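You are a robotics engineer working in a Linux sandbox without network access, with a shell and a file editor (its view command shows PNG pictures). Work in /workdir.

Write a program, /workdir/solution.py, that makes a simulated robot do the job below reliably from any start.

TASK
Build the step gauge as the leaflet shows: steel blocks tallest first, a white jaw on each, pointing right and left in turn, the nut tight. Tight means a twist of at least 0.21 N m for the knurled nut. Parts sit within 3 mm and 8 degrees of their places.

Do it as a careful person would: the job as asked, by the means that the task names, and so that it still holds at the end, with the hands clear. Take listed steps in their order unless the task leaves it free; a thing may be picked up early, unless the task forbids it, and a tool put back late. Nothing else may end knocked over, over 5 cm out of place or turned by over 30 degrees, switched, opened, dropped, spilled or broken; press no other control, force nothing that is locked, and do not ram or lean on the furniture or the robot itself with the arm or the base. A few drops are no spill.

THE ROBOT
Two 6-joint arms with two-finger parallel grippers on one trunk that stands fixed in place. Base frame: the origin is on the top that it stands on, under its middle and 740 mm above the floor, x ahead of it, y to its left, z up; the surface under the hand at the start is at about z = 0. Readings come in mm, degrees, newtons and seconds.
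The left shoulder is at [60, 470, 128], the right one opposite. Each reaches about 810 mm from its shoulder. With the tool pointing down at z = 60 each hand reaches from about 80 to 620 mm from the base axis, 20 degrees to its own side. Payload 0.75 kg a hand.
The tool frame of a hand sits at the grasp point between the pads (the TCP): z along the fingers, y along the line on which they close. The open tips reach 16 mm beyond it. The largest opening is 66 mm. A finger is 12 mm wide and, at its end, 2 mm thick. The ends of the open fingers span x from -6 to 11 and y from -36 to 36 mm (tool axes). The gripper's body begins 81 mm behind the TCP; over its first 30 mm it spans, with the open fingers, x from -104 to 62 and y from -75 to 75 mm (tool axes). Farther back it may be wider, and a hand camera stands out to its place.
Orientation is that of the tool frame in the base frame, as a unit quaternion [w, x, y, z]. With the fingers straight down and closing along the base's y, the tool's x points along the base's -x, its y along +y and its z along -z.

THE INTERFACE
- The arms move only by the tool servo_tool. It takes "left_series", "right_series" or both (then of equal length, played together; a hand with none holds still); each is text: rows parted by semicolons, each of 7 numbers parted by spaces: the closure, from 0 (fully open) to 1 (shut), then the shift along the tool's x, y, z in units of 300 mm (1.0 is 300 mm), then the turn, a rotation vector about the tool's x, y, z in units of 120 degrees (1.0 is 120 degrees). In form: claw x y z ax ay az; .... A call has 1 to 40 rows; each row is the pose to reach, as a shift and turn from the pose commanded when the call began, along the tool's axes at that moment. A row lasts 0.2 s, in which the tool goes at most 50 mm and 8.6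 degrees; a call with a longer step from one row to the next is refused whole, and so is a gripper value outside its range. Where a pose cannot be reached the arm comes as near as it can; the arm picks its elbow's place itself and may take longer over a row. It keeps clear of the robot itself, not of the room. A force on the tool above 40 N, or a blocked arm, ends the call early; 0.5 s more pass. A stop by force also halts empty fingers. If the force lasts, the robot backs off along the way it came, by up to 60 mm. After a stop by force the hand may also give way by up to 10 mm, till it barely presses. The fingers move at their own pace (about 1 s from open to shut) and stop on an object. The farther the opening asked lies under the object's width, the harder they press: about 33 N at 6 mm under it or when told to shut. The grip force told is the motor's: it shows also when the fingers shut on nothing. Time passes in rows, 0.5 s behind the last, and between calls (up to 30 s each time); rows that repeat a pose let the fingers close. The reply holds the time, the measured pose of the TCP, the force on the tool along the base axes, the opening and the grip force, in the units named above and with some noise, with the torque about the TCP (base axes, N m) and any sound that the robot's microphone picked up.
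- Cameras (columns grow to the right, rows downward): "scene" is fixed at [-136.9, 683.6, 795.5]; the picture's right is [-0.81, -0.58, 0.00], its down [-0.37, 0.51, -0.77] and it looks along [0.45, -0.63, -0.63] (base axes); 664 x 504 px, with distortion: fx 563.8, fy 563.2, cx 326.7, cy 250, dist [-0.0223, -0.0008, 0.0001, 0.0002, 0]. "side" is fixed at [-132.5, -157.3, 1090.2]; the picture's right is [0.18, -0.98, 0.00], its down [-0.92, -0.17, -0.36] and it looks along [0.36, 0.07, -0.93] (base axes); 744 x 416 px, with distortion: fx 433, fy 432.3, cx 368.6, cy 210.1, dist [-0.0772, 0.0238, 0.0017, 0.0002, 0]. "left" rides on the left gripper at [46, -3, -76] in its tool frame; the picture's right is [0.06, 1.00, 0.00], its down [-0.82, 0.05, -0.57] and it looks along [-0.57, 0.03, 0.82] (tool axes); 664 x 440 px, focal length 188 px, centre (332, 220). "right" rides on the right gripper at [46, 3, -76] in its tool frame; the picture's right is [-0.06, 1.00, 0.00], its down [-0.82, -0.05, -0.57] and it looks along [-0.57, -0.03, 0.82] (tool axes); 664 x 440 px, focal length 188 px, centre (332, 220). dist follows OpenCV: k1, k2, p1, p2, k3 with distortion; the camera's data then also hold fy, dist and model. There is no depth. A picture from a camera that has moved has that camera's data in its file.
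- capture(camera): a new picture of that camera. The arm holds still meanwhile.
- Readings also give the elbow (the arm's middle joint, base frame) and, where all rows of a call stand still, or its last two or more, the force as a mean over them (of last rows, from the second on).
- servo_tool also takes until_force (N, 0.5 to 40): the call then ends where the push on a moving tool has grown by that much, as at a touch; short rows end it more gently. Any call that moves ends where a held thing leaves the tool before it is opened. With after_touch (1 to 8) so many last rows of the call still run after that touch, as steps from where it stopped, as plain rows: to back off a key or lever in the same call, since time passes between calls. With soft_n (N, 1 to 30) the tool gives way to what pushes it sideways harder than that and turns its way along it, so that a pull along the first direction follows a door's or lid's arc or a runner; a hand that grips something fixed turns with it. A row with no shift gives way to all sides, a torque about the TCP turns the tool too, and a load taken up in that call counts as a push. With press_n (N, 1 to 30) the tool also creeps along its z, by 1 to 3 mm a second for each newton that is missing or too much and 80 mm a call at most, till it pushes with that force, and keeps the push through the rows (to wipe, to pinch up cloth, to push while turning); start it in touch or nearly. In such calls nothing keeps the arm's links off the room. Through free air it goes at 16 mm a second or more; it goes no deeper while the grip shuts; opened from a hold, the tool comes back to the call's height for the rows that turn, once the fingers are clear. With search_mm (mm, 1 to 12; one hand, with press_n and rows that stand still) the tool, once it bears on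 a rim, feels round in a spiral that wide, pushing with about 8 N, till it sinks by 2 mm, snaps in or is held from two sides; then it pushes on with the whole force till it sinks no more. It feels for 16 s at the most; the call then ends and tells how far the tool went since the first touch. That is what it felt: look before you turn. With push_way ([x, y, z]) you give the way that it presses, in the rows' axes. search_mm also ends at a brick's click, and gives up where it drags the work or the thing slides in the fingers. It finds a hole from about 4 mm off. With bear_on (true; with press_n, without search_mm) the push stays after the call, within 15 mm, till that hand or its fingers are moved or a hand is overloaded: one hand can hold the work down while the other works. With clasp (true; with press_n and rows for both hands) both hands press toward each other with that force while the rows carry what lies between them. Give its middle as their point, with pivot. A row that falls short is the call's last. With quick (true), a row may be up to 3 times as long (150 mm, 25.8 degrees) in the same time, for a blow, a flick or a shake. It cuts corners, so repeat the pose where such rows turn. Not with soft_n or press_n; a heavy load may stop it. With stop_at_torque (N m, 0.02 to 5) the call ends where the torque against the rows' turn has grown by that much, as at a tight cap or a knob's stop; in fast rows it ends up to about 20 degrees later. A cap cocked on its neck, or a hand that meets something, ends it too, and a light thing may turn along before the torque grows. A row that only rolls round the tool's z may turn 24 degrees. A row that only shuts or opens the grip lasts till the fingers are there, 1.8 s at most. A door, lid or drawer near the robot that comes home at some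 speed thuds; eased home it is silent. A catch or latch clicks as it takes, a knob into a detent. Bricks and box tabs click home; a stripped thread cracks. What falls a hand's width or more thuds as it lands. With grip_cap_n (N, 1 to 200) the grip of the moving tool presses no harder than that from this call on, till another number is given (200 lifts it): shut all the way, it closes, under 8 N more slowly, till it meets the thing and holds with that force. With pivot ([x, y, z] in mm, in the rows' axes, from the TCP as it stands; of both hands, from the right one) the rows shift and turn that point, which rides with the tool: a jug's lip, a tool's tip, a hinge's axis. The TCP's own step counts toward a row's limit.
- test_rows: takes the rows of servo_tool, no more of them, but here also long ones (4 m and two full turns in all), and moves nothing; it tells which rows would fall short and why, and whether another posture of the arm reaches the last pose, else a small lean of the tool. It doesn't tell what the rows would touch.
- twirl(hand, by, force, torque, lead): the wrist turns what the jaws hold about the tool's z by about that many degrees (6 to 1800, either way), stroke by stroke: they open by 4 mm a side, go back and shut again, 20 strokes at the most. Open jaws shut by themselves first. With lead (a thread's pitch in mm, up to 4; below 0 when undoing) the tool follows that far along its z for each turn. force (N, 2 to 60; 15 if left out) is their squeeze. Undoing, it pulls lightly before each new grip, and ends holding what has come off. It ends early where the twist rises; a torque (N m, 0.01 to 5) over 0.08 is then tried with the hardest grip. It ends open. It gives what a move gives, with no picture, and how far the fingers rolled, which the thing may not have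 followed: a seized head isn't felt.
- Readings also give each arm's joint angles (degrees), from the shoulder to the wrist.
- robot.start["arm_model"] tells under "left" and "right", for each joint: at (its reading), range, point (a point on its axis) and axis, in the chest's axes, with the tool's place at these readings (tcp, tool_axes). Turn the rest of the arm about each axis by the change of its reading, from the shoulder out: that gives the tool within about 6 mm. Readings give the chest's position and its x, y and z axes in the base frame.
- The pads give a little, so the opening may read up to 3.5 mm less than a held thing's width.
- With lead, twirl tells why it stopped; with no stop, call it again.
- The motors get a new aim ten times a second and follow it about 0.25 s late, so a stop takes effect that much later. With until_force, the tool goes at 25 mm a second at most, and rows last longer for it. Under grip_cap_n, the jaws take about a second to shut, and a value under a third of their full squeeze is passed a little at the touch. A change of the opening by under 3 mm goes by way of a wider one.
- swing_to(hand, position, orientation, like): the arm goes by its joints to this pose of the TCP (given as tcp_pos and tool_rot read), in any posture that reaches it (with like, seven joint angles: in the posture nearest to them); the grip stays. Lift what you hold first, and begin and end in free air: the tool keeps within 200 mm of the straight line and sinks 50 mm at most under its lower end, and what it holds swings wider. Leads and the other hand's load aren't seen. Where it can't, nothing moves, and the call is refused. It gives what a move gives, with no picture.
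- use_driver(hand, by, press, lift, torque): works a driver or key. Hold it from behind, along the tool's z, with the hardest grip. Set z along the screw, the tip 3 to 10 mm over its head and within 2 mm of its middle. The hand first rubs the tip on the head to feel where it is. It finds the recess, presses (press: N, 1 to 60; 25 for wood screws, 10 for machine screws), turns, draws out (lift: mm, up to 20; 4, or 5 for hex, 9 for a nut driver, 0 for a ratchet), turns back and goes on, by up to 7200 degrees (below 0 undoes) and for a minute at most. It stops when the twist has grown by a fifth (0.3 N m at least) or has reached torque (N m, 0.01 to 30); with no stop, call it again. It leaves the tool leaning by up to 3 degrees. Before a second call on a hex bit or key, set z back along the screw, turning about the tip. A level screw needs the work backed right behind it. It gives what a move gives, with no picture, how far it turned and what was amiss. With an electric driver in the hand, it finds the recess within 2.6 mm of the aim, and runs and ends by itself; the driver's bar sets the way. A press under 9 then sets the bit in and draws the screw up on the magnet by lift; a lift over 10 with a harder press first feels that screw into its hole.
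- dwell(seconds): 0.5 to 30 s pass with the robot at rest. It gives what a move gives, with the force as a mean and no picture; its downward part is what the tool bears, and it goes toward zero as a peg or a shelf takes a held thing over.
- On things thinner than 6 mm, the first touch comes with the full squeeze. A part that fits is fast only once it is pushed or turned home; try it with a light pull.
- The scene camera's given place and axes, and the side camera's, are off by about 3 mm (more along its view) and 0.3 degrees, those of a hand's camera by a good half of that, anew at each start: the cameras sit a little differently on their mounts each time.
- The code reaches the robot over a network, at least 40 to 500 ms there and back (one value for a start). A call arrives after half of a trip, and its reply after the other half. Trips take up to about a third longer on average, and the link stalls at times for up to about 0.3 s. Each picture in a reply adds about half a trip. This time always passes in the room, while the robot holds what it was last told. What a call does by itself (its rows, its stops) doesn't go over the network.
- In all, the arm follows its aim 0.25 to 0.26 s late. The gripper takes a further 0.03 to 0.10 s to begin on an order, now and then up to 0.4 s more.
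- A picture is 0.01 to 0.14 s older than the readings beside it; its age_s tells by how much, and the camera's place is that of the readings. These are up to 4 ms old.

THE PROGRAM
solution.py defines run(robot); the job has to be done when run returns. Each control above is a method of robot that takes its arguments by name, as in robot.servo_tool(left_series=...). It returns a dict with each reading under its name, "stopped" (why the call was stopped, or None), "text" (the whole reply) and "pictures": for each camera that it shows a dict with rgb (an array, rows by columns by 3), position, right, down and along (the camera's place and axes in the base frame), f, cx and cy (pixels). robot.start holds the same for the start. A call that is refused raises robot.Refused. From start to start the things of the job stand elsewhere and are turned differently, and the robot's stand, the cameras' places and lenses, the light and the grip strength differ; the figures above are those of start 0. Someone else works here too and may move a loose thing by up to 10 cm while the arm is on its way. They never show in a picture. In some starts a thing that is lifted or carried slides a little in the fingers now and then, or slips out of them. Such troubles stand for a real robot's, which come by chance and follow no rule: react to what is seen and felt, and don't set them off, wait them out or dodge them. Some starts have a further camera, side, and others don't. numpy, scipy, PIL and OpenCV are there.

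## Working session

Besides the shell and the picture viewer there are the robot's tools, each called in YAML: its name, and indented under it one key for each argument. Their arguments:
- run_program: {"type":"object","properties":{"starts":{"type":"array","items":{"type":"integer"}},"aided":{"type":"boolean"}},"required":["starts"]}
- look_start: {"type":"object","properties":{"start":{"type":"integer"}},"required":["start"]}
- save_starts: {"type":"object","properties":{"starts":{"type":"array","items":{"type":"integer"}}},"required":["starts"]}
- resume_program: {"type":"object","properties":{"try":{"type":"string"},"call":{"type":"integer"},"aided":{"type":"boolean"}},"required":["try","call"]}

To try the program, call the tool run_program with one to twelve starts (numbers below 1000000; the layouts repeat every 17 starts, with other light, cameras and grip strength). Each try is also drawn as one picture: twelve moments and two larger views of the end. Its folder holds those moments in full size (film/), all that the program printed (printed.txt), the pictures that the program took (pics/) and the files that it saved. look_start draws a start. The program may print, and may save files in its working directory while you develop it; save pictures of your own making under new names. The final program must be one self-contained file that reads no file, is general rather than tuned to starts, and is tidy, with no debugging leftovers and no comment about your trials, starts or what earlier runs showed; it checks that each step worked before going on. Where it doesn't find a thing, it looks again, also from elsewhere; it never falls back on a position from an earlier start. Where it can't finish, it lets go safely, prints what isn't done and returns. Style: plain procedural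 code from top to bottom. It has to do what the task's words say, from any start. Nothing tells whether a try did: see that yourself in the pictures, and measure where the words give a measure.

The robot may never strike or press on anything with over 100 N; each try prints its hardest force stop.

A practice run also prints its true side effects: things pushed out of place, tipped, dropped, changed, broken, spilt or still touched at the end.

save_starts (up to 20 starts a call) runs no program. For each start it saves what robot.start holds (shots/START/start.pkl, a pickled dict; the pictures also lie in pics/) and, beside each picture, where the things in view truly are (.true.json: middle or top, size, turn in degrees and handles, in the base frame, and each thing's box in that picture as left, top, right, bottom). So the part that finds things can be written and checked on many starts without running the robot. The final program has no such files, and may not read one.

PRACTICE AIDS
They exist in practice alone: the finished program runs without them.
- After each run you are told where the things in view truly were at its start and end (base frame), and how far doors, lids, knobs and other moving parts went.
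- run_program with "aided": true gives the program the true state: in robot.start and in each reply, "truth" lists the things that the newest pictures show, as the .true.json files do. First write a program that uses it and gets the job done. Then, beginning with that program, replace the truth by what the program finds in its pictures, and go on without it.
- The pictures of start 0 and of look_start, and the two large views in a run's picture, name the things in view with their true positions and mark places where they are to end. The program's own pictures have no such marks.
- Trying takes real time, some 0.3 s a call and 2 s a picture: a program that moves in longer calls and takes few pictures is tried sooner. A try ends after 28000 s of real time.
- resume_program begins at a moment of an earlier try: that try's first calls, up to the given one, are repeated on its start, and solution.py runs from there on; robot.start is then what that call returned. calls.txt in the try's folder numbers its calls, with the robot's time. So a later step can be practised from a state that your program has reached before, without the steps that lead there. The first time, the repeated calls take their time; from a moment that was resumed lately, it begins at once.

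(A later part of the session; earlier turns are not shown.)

View /workdir/dev/sheet_scene0.png

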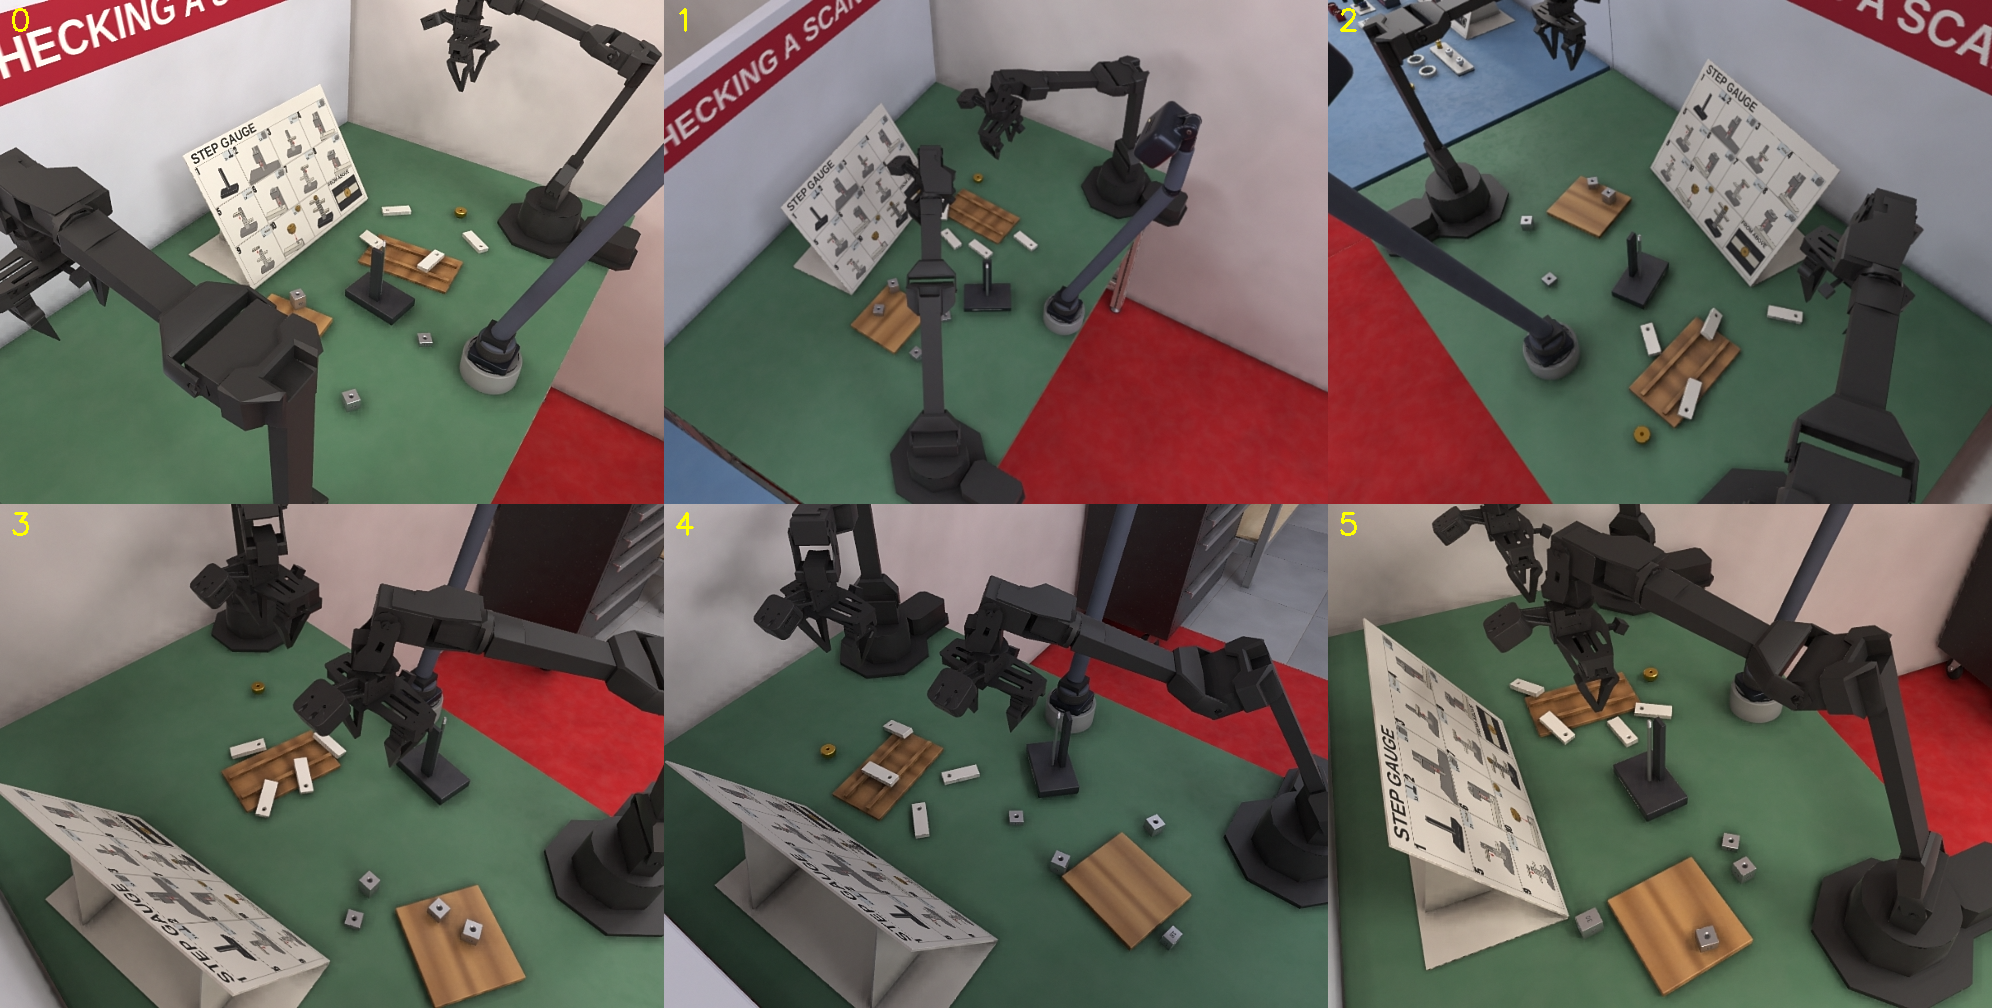

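View /workdir/dev/sheet_side0.png

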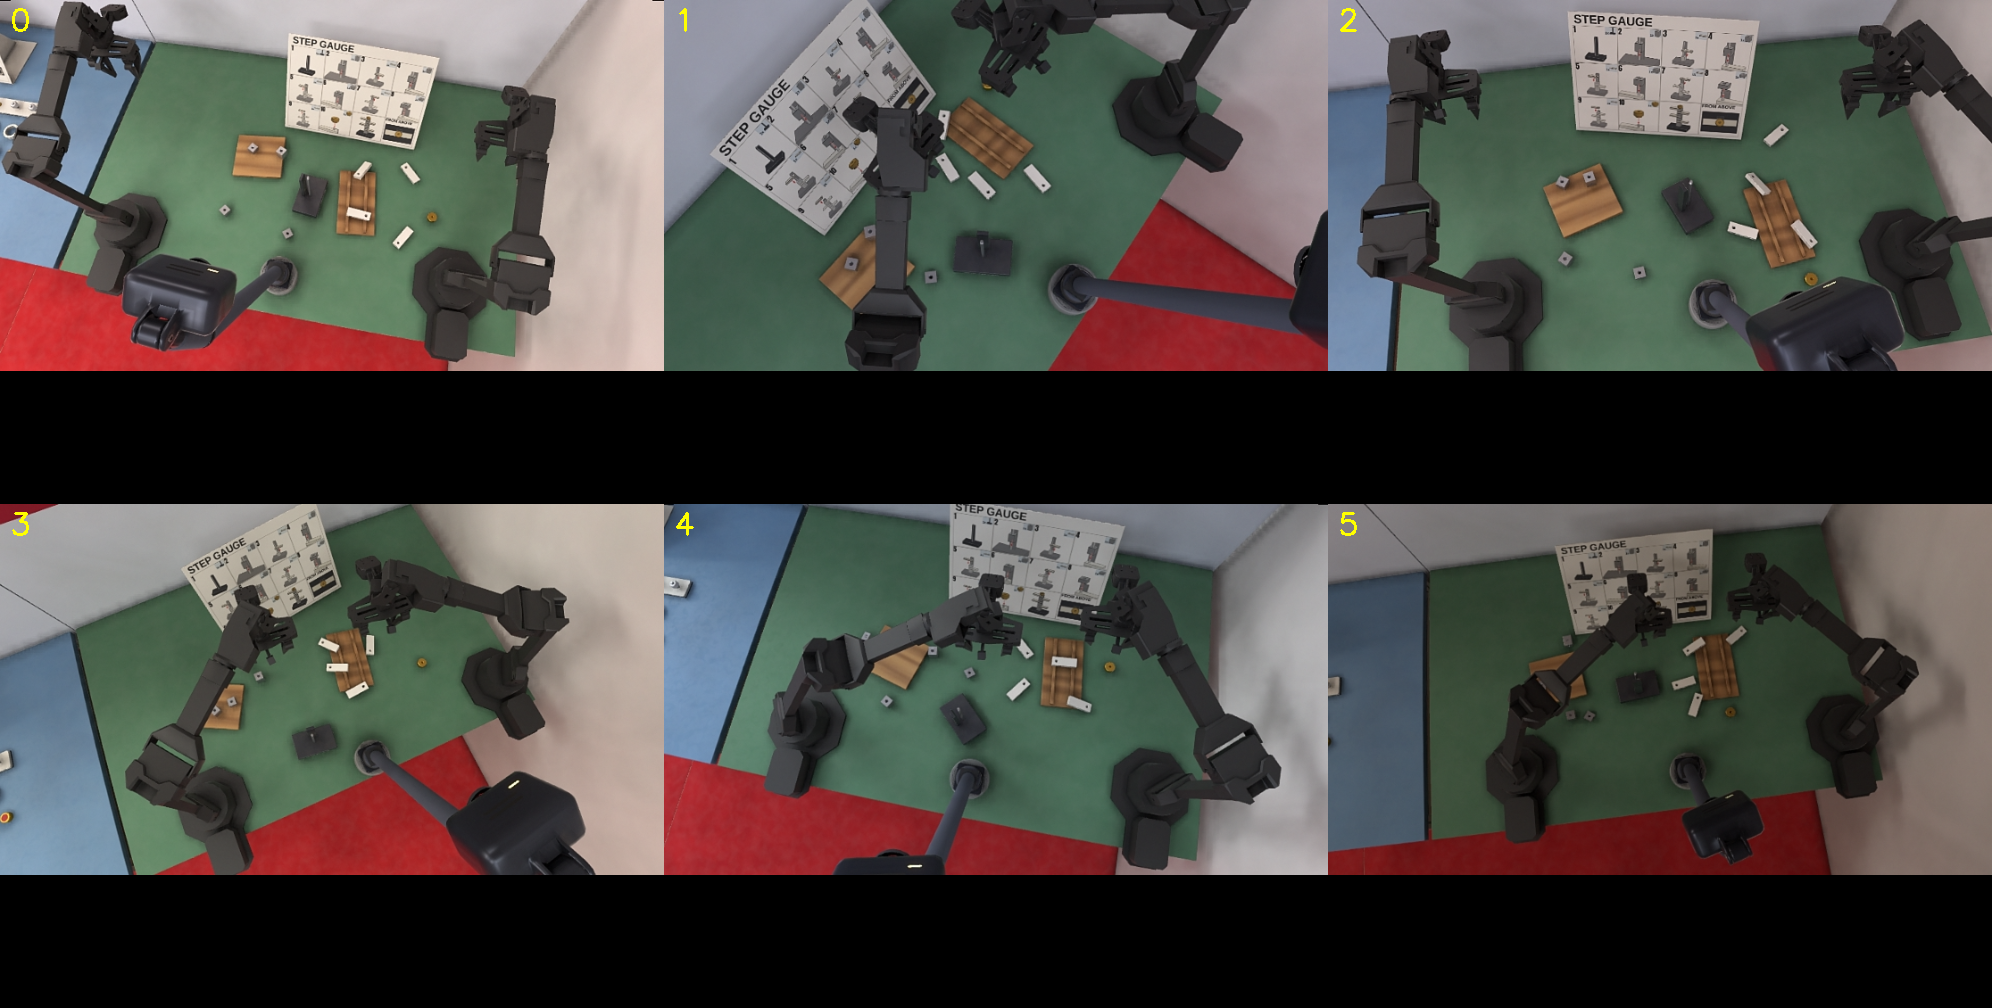

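```bash
cd /workdir; cat > dev/lib0.py <<'E'
import numpy as np, time, pickle
from scipy.spatial.transform import Rotation as Rot
np.set_printoptions(precision=2,suppress=True,linewidth=160)
S={}
def quatR(q): return Rot.from_quat([q[1],q[2],q[3],q[0]]).as_matrix()
def Rquat(R):
    q=Rot.from_matrix(R).as_quat(); return [float(q[3]),float(q[0]),float(q[1]),float(q[2])]
DOWN=np.diag([-1.,1,-1])
def Rz(a): return Rot.from_euler('z',a,degrees=True).as_matrix()
def Ry(a): return Rot.from_euler('y',a,degrees=True).as_matrix()
def Rx(a): return Rot.from_euler('x',a,degrees=True).as_matrix()
def init(robot):
    S['robot']=robot; S['r']=robot.start
    for h in ('left','right'):
        S[h]=dict(p=np.array(robot.start[h+'_tcp_pos'],float),R=quatR(robot.start[h+'_tool_rot']),g=0.)
def pose(h,r=None):
    r=r or S['r']
    return np.array(r[h+'_tcp_pos'],float),quatR(r[h+'_tool_rot'])
def move(h,p=None,R=None,g=None,v=40,w=7,hold=0,**kw):
    c=S[h]; p=c['p'] if p is None else np.array(p,float); R=c['R'] if R is None else R; g=c['g'] if g is None else g
    d=c['R'].T@(p-c['p']); rv=np.degrees(Rot.from_matrix(c['R'].T@R).as_rotvec())
    n=int(max(1,np.ceil(np.linalg.norm(d)/v),np.ceil(np.linalg.norm(rv)/w)))
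    rows=[[g,*(d*k/n/300),*(rv*k/n/120)] for k in list(range(1,n+1))+[n]*hold]
    txt=';'.join(' '.join('%.5f'%x for x in r) for r in rows)
    r=S['robot'].servo_tool(**{h+'_series':txt},**kw)
    c.update(p=p,R=R,g=g); S['r']=r
    return r
E
cat dev/lib0.py > solution.py; cat >> solution.py <<'E'
def run(robot):
    init(robot)
    print([a for a in dir(robot) if not a.startswith('_')])
    t=time.time()
    r=move('right',[330,-200,230],Ry(-25)@DOWN)
    print(time.time()-t); print(r['text']); print(r.keys(), r['pictures'].keys())
    for p in ([430,-200,220],[430,-100,220],[420,0,220],[390,-200,150],[390,-100,150]):
        if p[2]<200 and p[1]>-150: move('right',[390,-100,220])
        r=move('right',p,Ry(-25)@DOWN)
        print(p, r['right_tcp_pos'], r['right_force'], r['t'], r['stopped'])
        t=time.time();r=robot.capture(camera='right');print(time.time()-t)
    print(r['text']); print(r.keys())
    print(robot.test_rows(right_series='0 0 0 -0.1 0 0 0;0 0 0 -3 0 0 0'))
E
```

```text
(no output)
```

run_program:
  starts: [12]
  aided: true

```text
start 12: the program ran to its end; ended at 12 s after 13 calls; force stops 0; side effects: none; picture: runs/003_start12/film.png
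truly, at the start (base frame, mm): step gauge base middle [186.0, -9.0, 78.0], turned 95.0 degrees; thirty millimetre block middle [263.0, 239.0, 27.0], turned -3.0 degrees; ceramic jaw middle [102.0, -146.0, 5.0], turned 130.0 degrees; twenty-four millimetre block middle [161.0, 331.0, 12.0], turned 100.0 degrees; ceramic jaw middle [195.0, -234.0, 20.0], turned 103.0 degrees; eighteen millimetre block middle [321.0, 288.0, 9.0], turned -86.0 degrees; ceramic jaw middle [298.0, -227.0, 21.0], turned -94.0 degrees; twelve millimetre block middle [249.0, 156.0, 18.0], turned 35.0 degrees; ceramic jaw middle [341.0, -109.0, 5.0], turned -129.0 degrees; knurled nut middle [112.0, -331.0, 9.0], turned 98.0 degrees; jaw board middle [273.0, -225.0, 8.0], turned -94.0 degrees; step gauge leaflet middle [506.0, -101.0, 133.0], turned -92.0 degrees; block board middle [249.0, 193.0, 6.0], turned -83.0 degrees
truly, at the end (base frame, mm): step gauge base middle [186.0, -9.0, 78.0], turned 95.0 degrees; thirty millimetre block middle [263.0, 239.0, 27.0], turned -3.0 degrees; ceramic jaw middle [102.0, -146.0, 5.0], turned 130.0 degrees; twenty-four millimetre block middle [161.0, 331.0, 12.0], turned 100.0 degrees; ceramic jaw middle [195.0, -234.0, 20.0], turned 103.0 degrees; eighteen millimetre block middle [321.0, 288.0, 9.0], turned -86.0 degrees; ceramic jaw middle [298.0, -227.0, 21.0], turned -94.0 degrees; twelve millimetre block middle [249.0, 156.0, 18.0], turned 35.0 degrees; ceramic jaw middle [341.0, -109.0, 5.0], turned -129.0 degrees; knurled nut middle [112.0, -331.0, 9.0], turned 98.0 degrees; step gauge leaflet middle [506.0, -101.0, 133.0], turned -92.0 degrees; jaw board middle [273.0, -225.0, 8.0], turned -94.0 degrees; block board middle [249.0, 193.0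, 6.0], turned -83.0 degrees
459
[390, -200, 150] [391.5, -202.0, 144.0] [4.6, 5.6, 0.2] 8.4 None
0.6171829700469971
[390, -100, 150] [389.9, -107.7, 153.5] [0.7, 0.5, 2.3] 11.2 None
0.948920726776123
taken
dict_keys(['stopped', 'text', 'taken', 'truth', 'pictures'])
{'stopped': None, 'text': 'right hand would fall short: row 2 (row 2: joint 5 at its end (1 is at the shoulder); short by 605.0 mm and 0.0 degrees; no clear posture reaches the last pose from here)', 'right hand would fall short': 'row 2 (row 2: joint 5 at its end (1 is at the shoulder); short by 605.0 mm and 0.0 degrees; no clear posture reaches the last pose from here)', 'truth': [{'name': 'step gauge base', 'centre': [186.0, -9.0, 78.0], 'size': [120.0, 75.0, 156.0], 'yaw': 95.0, 'tilt': 0, 'foot_top_z': [0.0, 156.0]}, {'name': 'thirty millimetre block', 'centre': [263.0, 239.0, 27.0], 'size': [24.0, 24.0, 30.0], 'yaw': -3.0, 'tilt': 0, 'foot_top_z': [12.0, 42.0]}, {'name': 'ceramic jaw', 'centre': [102.0, -146.0, 5.0], 'size': [68.0, 24.0, 10.0], 'yaw': 130.0, 'tilt': 0, 'foot_top_z': [0.0, 10.0]}, {'name': 'twenty-four millimetre block', 'centre': [161.0, 331.0, 12.0], 'size': [24.0, 24.0, 24.0], 'yaw': 100.0, 'tilt': 0, 'foot_top_z': [0.0, 24.0]}, {'name': 'ceramic jaw', 'centre': [195.0, -234.0, 20.0], 'size': [68.0, 24.0, 10.0], 'yaw': 103.0, 'tilt': 11, 'foot_top_z': [8.0, 31.0]}, {'name': 'eighteen millimetre block', 'centre': [321.0, 288.0, 9.0], 'size': [24.0, 24.0, 18.0], 'yaw': -86.0, 'tilt': 0, 'foot_top_z': [0.0, 18.0]}, {'name': 'ceramic jaw', 'centre': [298.0, -227.0, 21.0], 'size': [68.0, 24.0, 10.0], 'yaw': -94.0, 'tilt': 0, 'foot_top_z': [16.0, 26.0]}, {'name': 'twelve millimetre block', 'centre': [249.0, 156.0, 18.0], 'size': [24.0, 24.0, 12.0], 'yaw': 35.0, 'tilt': 0, 'foot_top_z': [12.0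, 24.0]}, {'name': 'ceramic jaw', 'centre': [341.0, -109.0, 5.0], 'size': [68.0, 24.0, 10.0], 'yaw': -129.0, 'tilt': 0, 'foot_top_z': [0.0, 10.0]}, {'name': 'knurled nut', 'centre': [112.0, -331.0, 9.0], 'size': [28.0, 28.0, 18.0], 'yaw': 98.0, 'tilt': 0, 'foot_top_z': [0.0, 18.0]}, {'name': 'step gauge leaflet', 'centre': [506.0, -101.0, 133.0], 'size': [420.0, 193.0, 265.0], 'yaw': -92.0, 'tilt': 0, 'foot_top_z': [0.0, 265.0]}, {'name': 'jaw board', 'centre': [273.0, -225.0, 8.0], 'size': [110.0, 200.0, 16.0], 'yaw': -94.0, 'tilt': 0, 'foot_top_z': [0.0, 16.0]}, {'name': 'block board', 'centre': [249.0, 193.0, 6.0], 'size': [150.0, 140.0, 12.0], 'yaw': -83.0, 'tilt': 0, 'foot_top_z': [0.0, 12.0]}], 'pictures': {}}
```

```bash
cd /workdir/runs/003_start12; ls . pics; head -c 3000 printed.txt; cat calls.txt | cut -c1-200
```

```text
.:
calls.txt
film
film.png
pics
printed.txt
solution.py

pics:
000_left.json
000_left.png
000_right.json
000_right.png
000_scene.json
000_scene.png
000_side.json
000_side.png
003_right.json
003_right.png
005_right.json
005_right.png
008_right.json
008_right.png
010_right.json
010_right.png
014_right.json
014_right.png
['Refused', 'start']
0.8266935348510742
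t: 1.5
left_tcp_pos: [397.1, 469.1, 284.9]
left_tool_rot: [-0.007, 0.001, 1.0, 0.001]
left_force: [-1.5, 0.3, -2.1]
left_moment: [0.0, -0.15, -0.01]
left_gripper_width: 65.9
left_gripper_force: 0.0
left_joint angles: [0.2, -2.8, 0.0, 82.5, -0.1, 101.2, 0.1]
left_elbow: [106.6, 469.2, 429.0]
right_tcp_pos: [328.9, -201.5, 232.6]
right_tool_rot: [0.216, 0.0, 0.976, 0.002]
right_force: [0.5, 0.4, 2.3]
right_moment: [-0.09, 0.1, -0.07]
right_gripper_width: 66.3
right_gripper_force: 0.0
right_joint angles: [55.4, -6.4, 0.0, 100.0, -21.3, 72.6, 59.3]
right_elbow: [76.9, -447.9, 432.0]
right joints allow a turn about the tool's z of: [110.0, -230.0]
chest position: [-0.1, -0.1, 128.3]
chest axes: [[1.0, 0.0, 0.0], [0.0, 1.0, 0.0], [0.0, 0.0, 1.0]]
dict_keys(['stopped', 'text', 't', 'left_tcp_pos', 'left_tool_rot', 'left_force', 'left_moment', 'left_gripper_width', 'left_gripper_force', 'left_joint angles', 'left_elbow', 'right_tcp_pos', 'right_tool_rot', 'right_force', 'right_moment', 'right_gripper_width', 'right_gripper_force', 'right_joint angles', 'right_elbow', "right joints allow a turn about the tool's z of", 'chest position', 'chest axes', 'truth', 'pictures']) dict_keys([])
[430, -200, 220] [428.6, -200.9, 215.7] [-3.0, -4.0, -1.3] 2.8 None
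0.6308457851409912
[430, -100, 220] [429.2, -99.7, 216.8] [-4.7, -6.7, -3.3] 4.3 None
0.7158863544464111
[420, 0, 220] [420.4, -5.2, 216.6] [-2.8, -4.9, -1.0] 5.9 None
0.8375546932220459
[390, -200, 150] [391.5, -202.0, 144.0] [4.6, 5.6, 0.2] 8.4 None
0.6171829700469971
[390, -100, 150] [389.9, -107.7, 153.5] [0.7, 0.5, 2.3] 11.2 None
0.948920726776123
taken
dict_keys(['stopped', 'text', 'taken', 'truth', 'pictures'])
{'stopped': None, 'text': 'right hand would fall short: row 2 (row 2: joint 5 at its end (1 is at the shoulder); short by 605.0 mm and 0.0 degrees; no clear posture reaches the last pose from here)', 'right hand would fall short': 'row 2 (row 2: joint 5 at its end (1 is at the shoulder); short by 605.0 mm and 0.0 degrees; no clear posture reaches the last pose from here)', 'truth': [{'name': 'step gauge base', 'centre': [186.0, -9.0, 78.0], 'size': [120.0, 75.0, 156.0], 'yaw': 95.0, 'tilt': 0, 'foot_top_z': [0.0, 156.0]}, {'name': 'thirty millimetre block', 'centre': [263.0, 239.0, 27.0], 'size': [24.0, 24.0, 30.0], 'yaw': -3.0, 'tilt': 0, 'foot_top_z': [12.0, 42.0]}, {'name': 'ceramic jaw', 'centre': [102.0, -146.0, 5.0], 'size': [68.0, 24.0, 10.0], 'yaw': 130.0, 'tilt': 0, 'foot_top_z': [0.0, 10.0]}, {'name': 'twenty-four millimetre block', 'centre': [161.0, 331.0, 12.0], 'size': [24.0, 24.0, 24.0], 'yaw': 100.0, 'tilt': 0, 'foot_top_z': [0.0, 24.0]}, {'name': 'ceramic jaw', 'centre': [195.0, -234.0, 20.0], 'size': [68.0, 24.0, 10.0], 'yaw': 103.0, 'tilt': 11, 'foot_top_z': [8.0, 31.0]}, {'name': 'eighteen millimetre block', 'centre': [321.0, 288.0, 9.0], 'size': [24.0, 24.0, 18.0], 'yaw': -86.0, 'tilt': 0, 'foot_top_z': [0.0, 18.0]}, {'name': 'ceramic 1 1.5 s servo_tool
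2 2.8 s servo_tool
3 2.9 s capture
4 4.3 s servo_tool
5 4.5 s capture
6 5.9 s servo_tool
7 6.1 s capture
8 8.4 s servo_tool
9 8.6 s capture
10 10.2 s servo_tool
11 11.2 s servo_tool
12 11.4 s capture
13 11.7 s test_rows
```

```bash
cd /workdir; cat > dev/tile.py <<'E'
import sys,cv2,numpy as np
# tile.py out cols scale rot180(0/1) crop(x0,y0,x1,y1|-) files...
out,cols,sc,rot,crop=sys.argv[1],int(sys.argv[2]),float(sys.argv[3]),int(sys.argv[4]),sys.argv[5]
ims=[]
for f in sys.argv[6:]:
    im=cv2.imread(f)
    if crop!='-':
        x0,y0,x1,y1=map(int,crop.split(',')); im=im[y0:y1,x0:x1]
    if rot: im=im[::-1,::-1]
    im=cv2.resize(im,None,fx=sc,fy=sc,interpolation=cv2.INTER_CUBIC if sc>1 else cv2.INTER_AREA)
    cv2.putText(im,f.split('/')[-1][:-4],(4,14),0,0.5,(0,255,255),1)
    ims.append(im)
H=max(i.shape[0] for i in ims);W=max(i.shape[1] for i in ims)
rows=(len(ims)+cols-1)//cols
g=np.zeros((rows*H,cols*W,3),np.uint8)
for k,i in enumerate(ims): g[k//cols*H:k//cols*H+i.shape[0],k%cols*W:k%cols*W+i.shape[1]]=i
cv2.imwrite(out,g)
E
cd runs/003_start12/pics; python3 /workdir/dev/tile.py /workdir/dev/v.png 2 1.4 1 - 005_right.png 008_right.png 010_right.png 014_right.png
```

```text
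(no output)
```

View /workdir/dev/v.png

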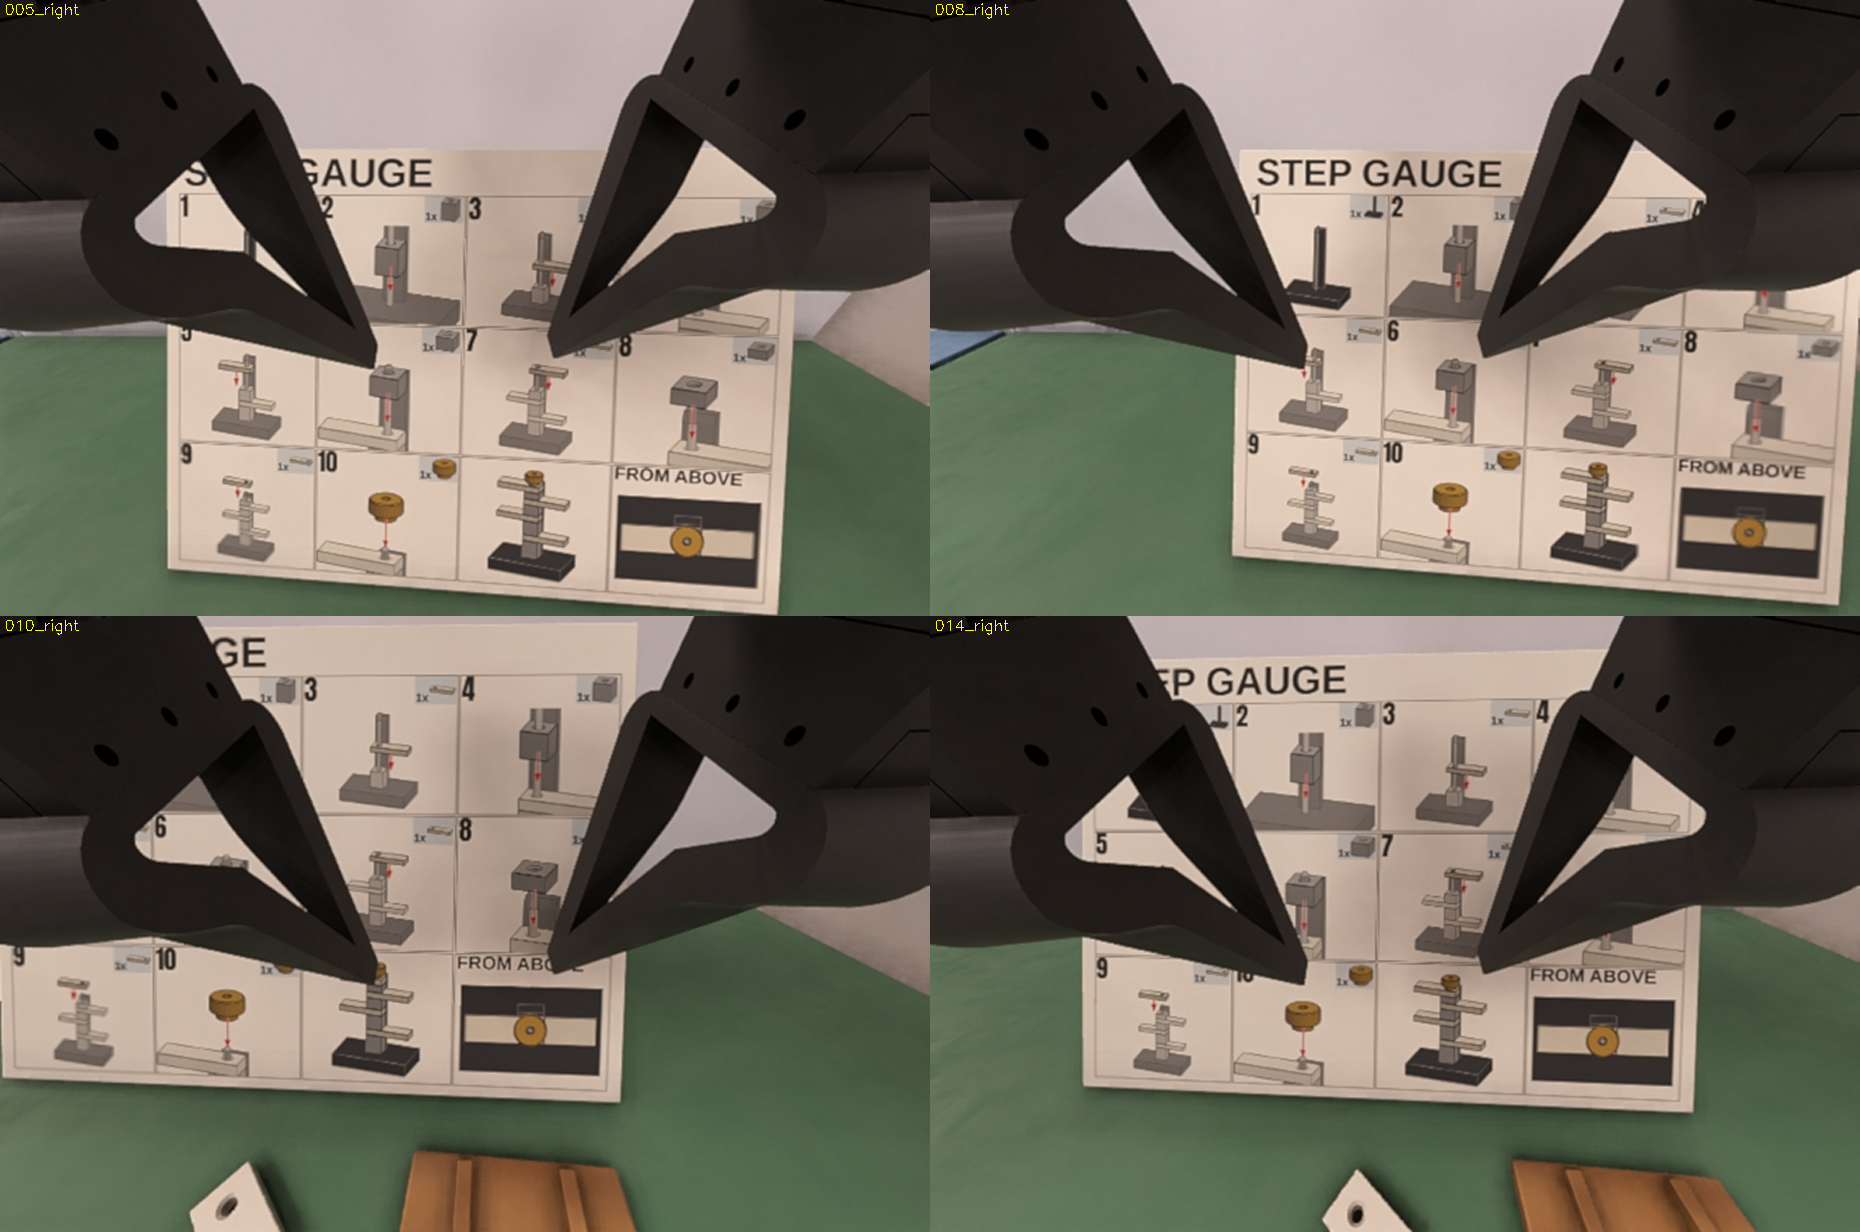

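```bash
cd /workdir; cat dev/lib0.py > solution.py; cat >> solution.py <<'E'
def cap(h,tag):
    r=S['robot'].capture(camera=h); p=r['pictures'][h]
    S.setdefault('log',[]).append((tag,h,p,{k:v for k,v in S['r'].items() if k not in('pictures','text')}))
    print(tag,S['r'][h+'_tcp_pos'],S['r'][h+'_force'],S['r'][h+'_joint angles'],S['r']['stopped'])
def run(robot):
    init(robot)
    h='right'
    move(h,[250,-200,230],DOWN)
    for a in (0,45,90,135):
        move(h,[186,-9,185],Rz(a)@DOWN,hold=2); cap(h,'top%d'%a)
    move(h,[186,-9,185],Rz(90)@DOWN)
    move(h,[186,-70,185],Rz(90)@DOWN)
    move(h,[186,-70,140],Rz(90)@DOWN,hold=2); cap(h,'side')
    move(h,[186,-90,140],Rz(90)@DOWN@Ry(-20),hold=2); cap(h,'side')
    move(h,[186,-90,80],Rz(90)@DOWN@Ry(-20),hold=2); cap(h,'side')
    move(h,[186,-90,80],Rz(90)@DOWN@Ry(20),hold=2); cap(h,'side')
    move(h,[186,-120,200],Rz(90)@DOWN)
    move(h,[140,-300,150],Rz(45)@DOWN)
    move(h,[112,-331,50],Rz(45)@DOWN,hold=2); cap(h,'nut')
    move(h,[112,-331,25],Rz(45)@DOWN,hold=2); cap(h,'nut')
    move(h,[112,-331,100],Rz(45)@DOWN)
    move(h,[341,-109,100],Rz(51)@DOWN,hold=2); cap(h,'jaw')
    move(h,[341,-109,40],Rz(51)@DOWN,hold=2); cap(h,'jaw')
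    move(h,[341,-109,200],Rz(51)@DOWN)
    move(h,[300,-330,250],DOWN)
    h='left'
    move(h,[263,239,120],DOWN,hold=2); cap(h,'blk')
    move(h,[263,239,60],DOWN,hold=2); cap(h,'blk')
    move(h,[249,156,80],DOWN)
    move(h,[249,156,45],Rz(-55)@DOWN,hold=2); cap(h,'blk')
    move(h,[249,156,200],Rz(-55)@DOWN)
    move(h,[186,-9,185],Rz(-90)@DOWN,hold=2); cap(h,'top')
    pickle.dump(S['log'],open('log.pkl','wb'))
E
```

```text
(no output)
```

run_program:
  starts: [12]

```text
start 12: the program ran to its end; ended at 53 s after 42 calls; force stops 0; side effects: none; picture: runs/004_start12/film.png
truly, at the start (base frame, mm): step gauge base middle [186.0, -9.0, 78.0], turned 95.0 degrees; thirty millimetre block middle [263.0, 239.0, 27.0], turned -3.0 degrees; ceramic jaw middle [102.0, -146.0, 5.0], turned 130.0 degrees; twenty-four millimetre block middle [161.0, 331.0, 12.0], turned 100.0 degrees; ceramic jaw middle [195.0, -234.0, 20.0], turned 103.0 degrees; eighteen millimetre block middle [321.0, 288.0, 9.0], turned -86.0 degrees; ceramic jaw middle [298.0, -227.0, 21.0], turned -94.0 degrees; twelve millimetre block middle [249.0, 156.0, 18.0], turned 35.0 degrees; ceramic jaw middle [341.0, -109.0, 5.0], turned -129.0 degrees; knurled nut middle [112.0, -331.0, 9.0], turned 98.0 degrees; jaw board middle [273.0, -225.0, 8.0], turned -94.0 degrees; step gauge leaflet middle [506.0, -101.0, 133.0], turned -92.0 degrees; block board middle [249.0, 193.0, 6.0], turned -83.0 degrees
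truly, at the end (base frame, mm): step gauge base middle [186.0, -9.0, 78.0], turned 95.0 degrees; thirty millimetre block middle [263.0, 239.0, 27.0], turned -3.0 degrees; ceramic jaw middle [102.0, -146.0, 5.0], turned 130.0 degrees; twenty-four millimetre block middle [161.0, 331.0, 12.0], turned 100.0 degrees; ceramic jaw middle [195.0, -234.0, 20.0], turned 103.0 degrees; eighteen millimetre block middle [321.0, 288.0, 9.0], turned -86.0 degrees; ceramic jaw middle [298.0, -227.0, 21.0], turned -94.0 degrees; twelve millimetre block middle [249.0, 156.0, 18.0], turned 35.0 degrees; ceramic jaw middle [341.0, -109.0, 5.0], turned -129.0 degrees; knurled nut middle [186.0, -361.0, 9.0], turned 95.0 degrees; block board middle [249.0, 193.0, 6.0], turned -83.0 degrees; jaw board middle [273.0, -225.0, 8.0], turned -94.0 degrees; step gauge leaflet middle [506.0, -101.0, 133.0], turned -92.0 degrees
top0 [185.6, -9.4, 181.5] [-3.3, -8.9, -2.6] [74.9, 24.7, 0.0, 64.3, -0.4, 91.6, 74.8] None
top45 [185.7, -9.1, 181.6] [-0.5, -2.8, -0.8] [74.9, 24.7, 0.0, 64.2, -0.4, 91.6, 30.0] None
top90 [185.8, -9.0, 181.5] [-0.3, -3.0, -1.0] [74.9, 24.7, 0.0, 64.2, -0.4, 91.6, -15.1] None
top135 [185.9, -8.9, 181.6] [-1.4, -2.7, -0.2] [74.9, 24.8, 0.0, 64.2, -0.4, 91.6, -60.0] None
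side [185.5, -70.9, 142.3] [0.0, 1.1, 3.6] [72.8, 13.0, 0.0, 89.6, -0.5, 77.4, -17.1] None
side [186.7, -89.7, 135.2] [2.9, 5.5, 0.9] [68.3, -0.1, 0.0, 110.4, 8.3, 52.5, -26.0] None
side [187.0, -89.6, 82.9] [-0.1, 0.1, 3.6] [68.2, 3.7, 0.0, 117.0, 10.1, 41.1, -28.6] None
side [187.9, -92.0, 78.7] [-1.7, -6.6, -0.2] [74.2, 26.0, 0.0, 84.6, -5.7, 89.1, -14.6] None
nut [114.5, -328.8, 51.5] [-0.1, 0.3, 3.3] [69.6, -30.1, 0.0, 153.8, -0.6, 56.1, 24.7] None
nut [114.6, -327.8, 43.4] [0.8, 0.9, 3.3] [69.6, -28.6, 0.0, 154.7, -0.6, 53.6, 24.8] None
jaw [340.1, -111.7, 116.8] [-5.3, -6.6, -1.0] [52.2, 21.1, 0.0, 82.4, -0.4, 76.7, 1.5] None
jaw [342.2, -108.7, 61.0] [0.6, 0.3, 2.3] [52.1, 24.9, 0.0, 87.6, -0.4, 67.3, 1.5] None
blk [264.4, 240.6, 124.0] [0.6, -0.8, 2.4] [48.5, -6.2, 0.0, 117.5, -0.4, 68.5, 48.7] None
blk [264.9, 239.3, 64.3] [0.6, -0.9, 2.9] [48.6, -0.6, 0.0, 123.8, -0.4, 56.5, 48.8] None
blk [253.2, 156.9, 46.6] [0.6, -0.2, 1.5] [58.7, 11.1, 0.0, 112.2, -0.9, 56.4, 4.5] None
top [188.5, -5.8, 178.6] [-1.8, 7.4, -1.8] [75.3, 28.9, 0.0, 57.9, -0.9, 94.3, -14.5] None
```

```bash
cd /workdir/runs/004_start12/; ls . pics | tr '\n' ' '; cd pics; F=($(ls 0*_right.png 0*_left.png | grep -v ^000)); python3 /workdir/dev/tile.py /workdir/dev/v.png 4 1.4 1 160,0,500,330 ${F[@]:0:8}; python3 /workdir/dev/tile.py /workdir/dev/v2.png 4 1.4 1 160,0,500,330 ${F[@]:8:8}
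```

```text
.: calls.txt film film.png log.pkl pics printed.txt solution.py  pics: 000_left.json 000_left.png 000_right.json 000_right.png 000_scene.json 000_scene.png 000_side.json 000_side.png 003_right.json 003_right.png 006_right.json 006_right.png 008_right.json 008_right.png 011_right.json 011_right.png 015_right.json 015_right.png 018_right.json 018_right.png 020_right.json 020_right.png 023_right.json 023_right.png 028_right.json 028_right.png 030_right.json 030_right.png 034_right.json 034_right.png 036_right.json 036_right.png 041_left.json 041_left.png 043_left.json 043_left.png 047_left.json 047_left.png 051_left.json 051_left.png 
```

View /workdir/dev/v.png

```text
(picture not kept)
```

View /workdir/dev/v2.png

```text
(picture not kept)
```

```bash
cd /workdir/runs/004_start12/pics; python3 /workdir/dev/tile.py /workdir/dev/v.png 3 5 1 280,120,400,220 003_right.png 006_right.png 008_right.png 011_right.png 051_left.png 043_left.png; cat ../calls.txt | sed -n 20,32p; cat 0{03,06,08,11,15,18,20}_right.json
```

```text
20 25.2 s servo_tool
21 27.3 s servo_tool
22 29.0 s servo_tool
23 29.2 s capture
24 30.1 s servo_tool
25 30.3 s capture
26 31.5 s servo_tool
27 34.2 s servo_tool
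28 34.3 s capture
29 35.9 s servo_tool
30 36.1 s capture
31 37.7 s servo_tool
32 40.0 s servo_tool
{"position": [138.5, -5.5, 256.3], "right": [0.0577, 0.9982, -0.0106], "down": [0.8137, -0.0409, 0.5798], "along": [0.5784, -0.0421, -0.8146], "f": 188.4, "cx": 332.0, "cy": 220.0, "age_s": 0.047}{"position": [150.1, -38.8, 256.9], "right": [-0.6618, 0.7495, -0.0107], "down": [0.6104, 0.5471, 0.5729], "along": [0.4353, 0.3727, -0.8196], "f": 188.4, "cx": 332.0, "cy": 220.0, "age_s": 0.049}{"position": [182.3, -54.3, 257.0], "right": [-0.9981, 0.0599, -0.0055], "down": [0.0462, 0.8219, 0.5678], "along": [0.0385, 0.5665, -0.8232], "f": 188.4, "cx": 332.0, "cy": 220.0, "age_s": 0.05}{"position": [215.9, -42.7, 257.2], "right": [-0.7501, -0.6613, 0.0024], "down": [-0.5437, 0.6187, 0.5671], "along": [-0.3765, 0.4241, -0.8237], "f": 188.4, "cx": 332.0, "cy": 220.0, "age_s": 0.052}{"position": [181.6, -116.7, 217.6], "right": [-0.9981, 0.06, -0.0083], "down": [0.0443, 0.8169, 0.5751], "along": [0.0413, 0.5737, -0.818], "f": 188.4, "cx": 332.0, "cy": 220.0, "age_s": 0.049}{"position": [183.3, -157.9, 191.6], "right": [-0.9984, 0.0539, 0.0144], "down": [0.0434, 0.5888, 0.8071], "along": [0.035, 0.8065, -0.5903], "f": 188.4, "cx": 332.0, "cy": 220.0, "age_s": 0.031}{"position": [183.2, -158.8, 138.0], "right": [-0.9985, 0.0534, 0.0082], "down": [0.0373, 0.5731, 0.8187], "along": [0.0391, 0.8177, -0.5742], "f": 188.4, "cx": 332.0, "cy": 220.0, "age_s": 0.044}
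```

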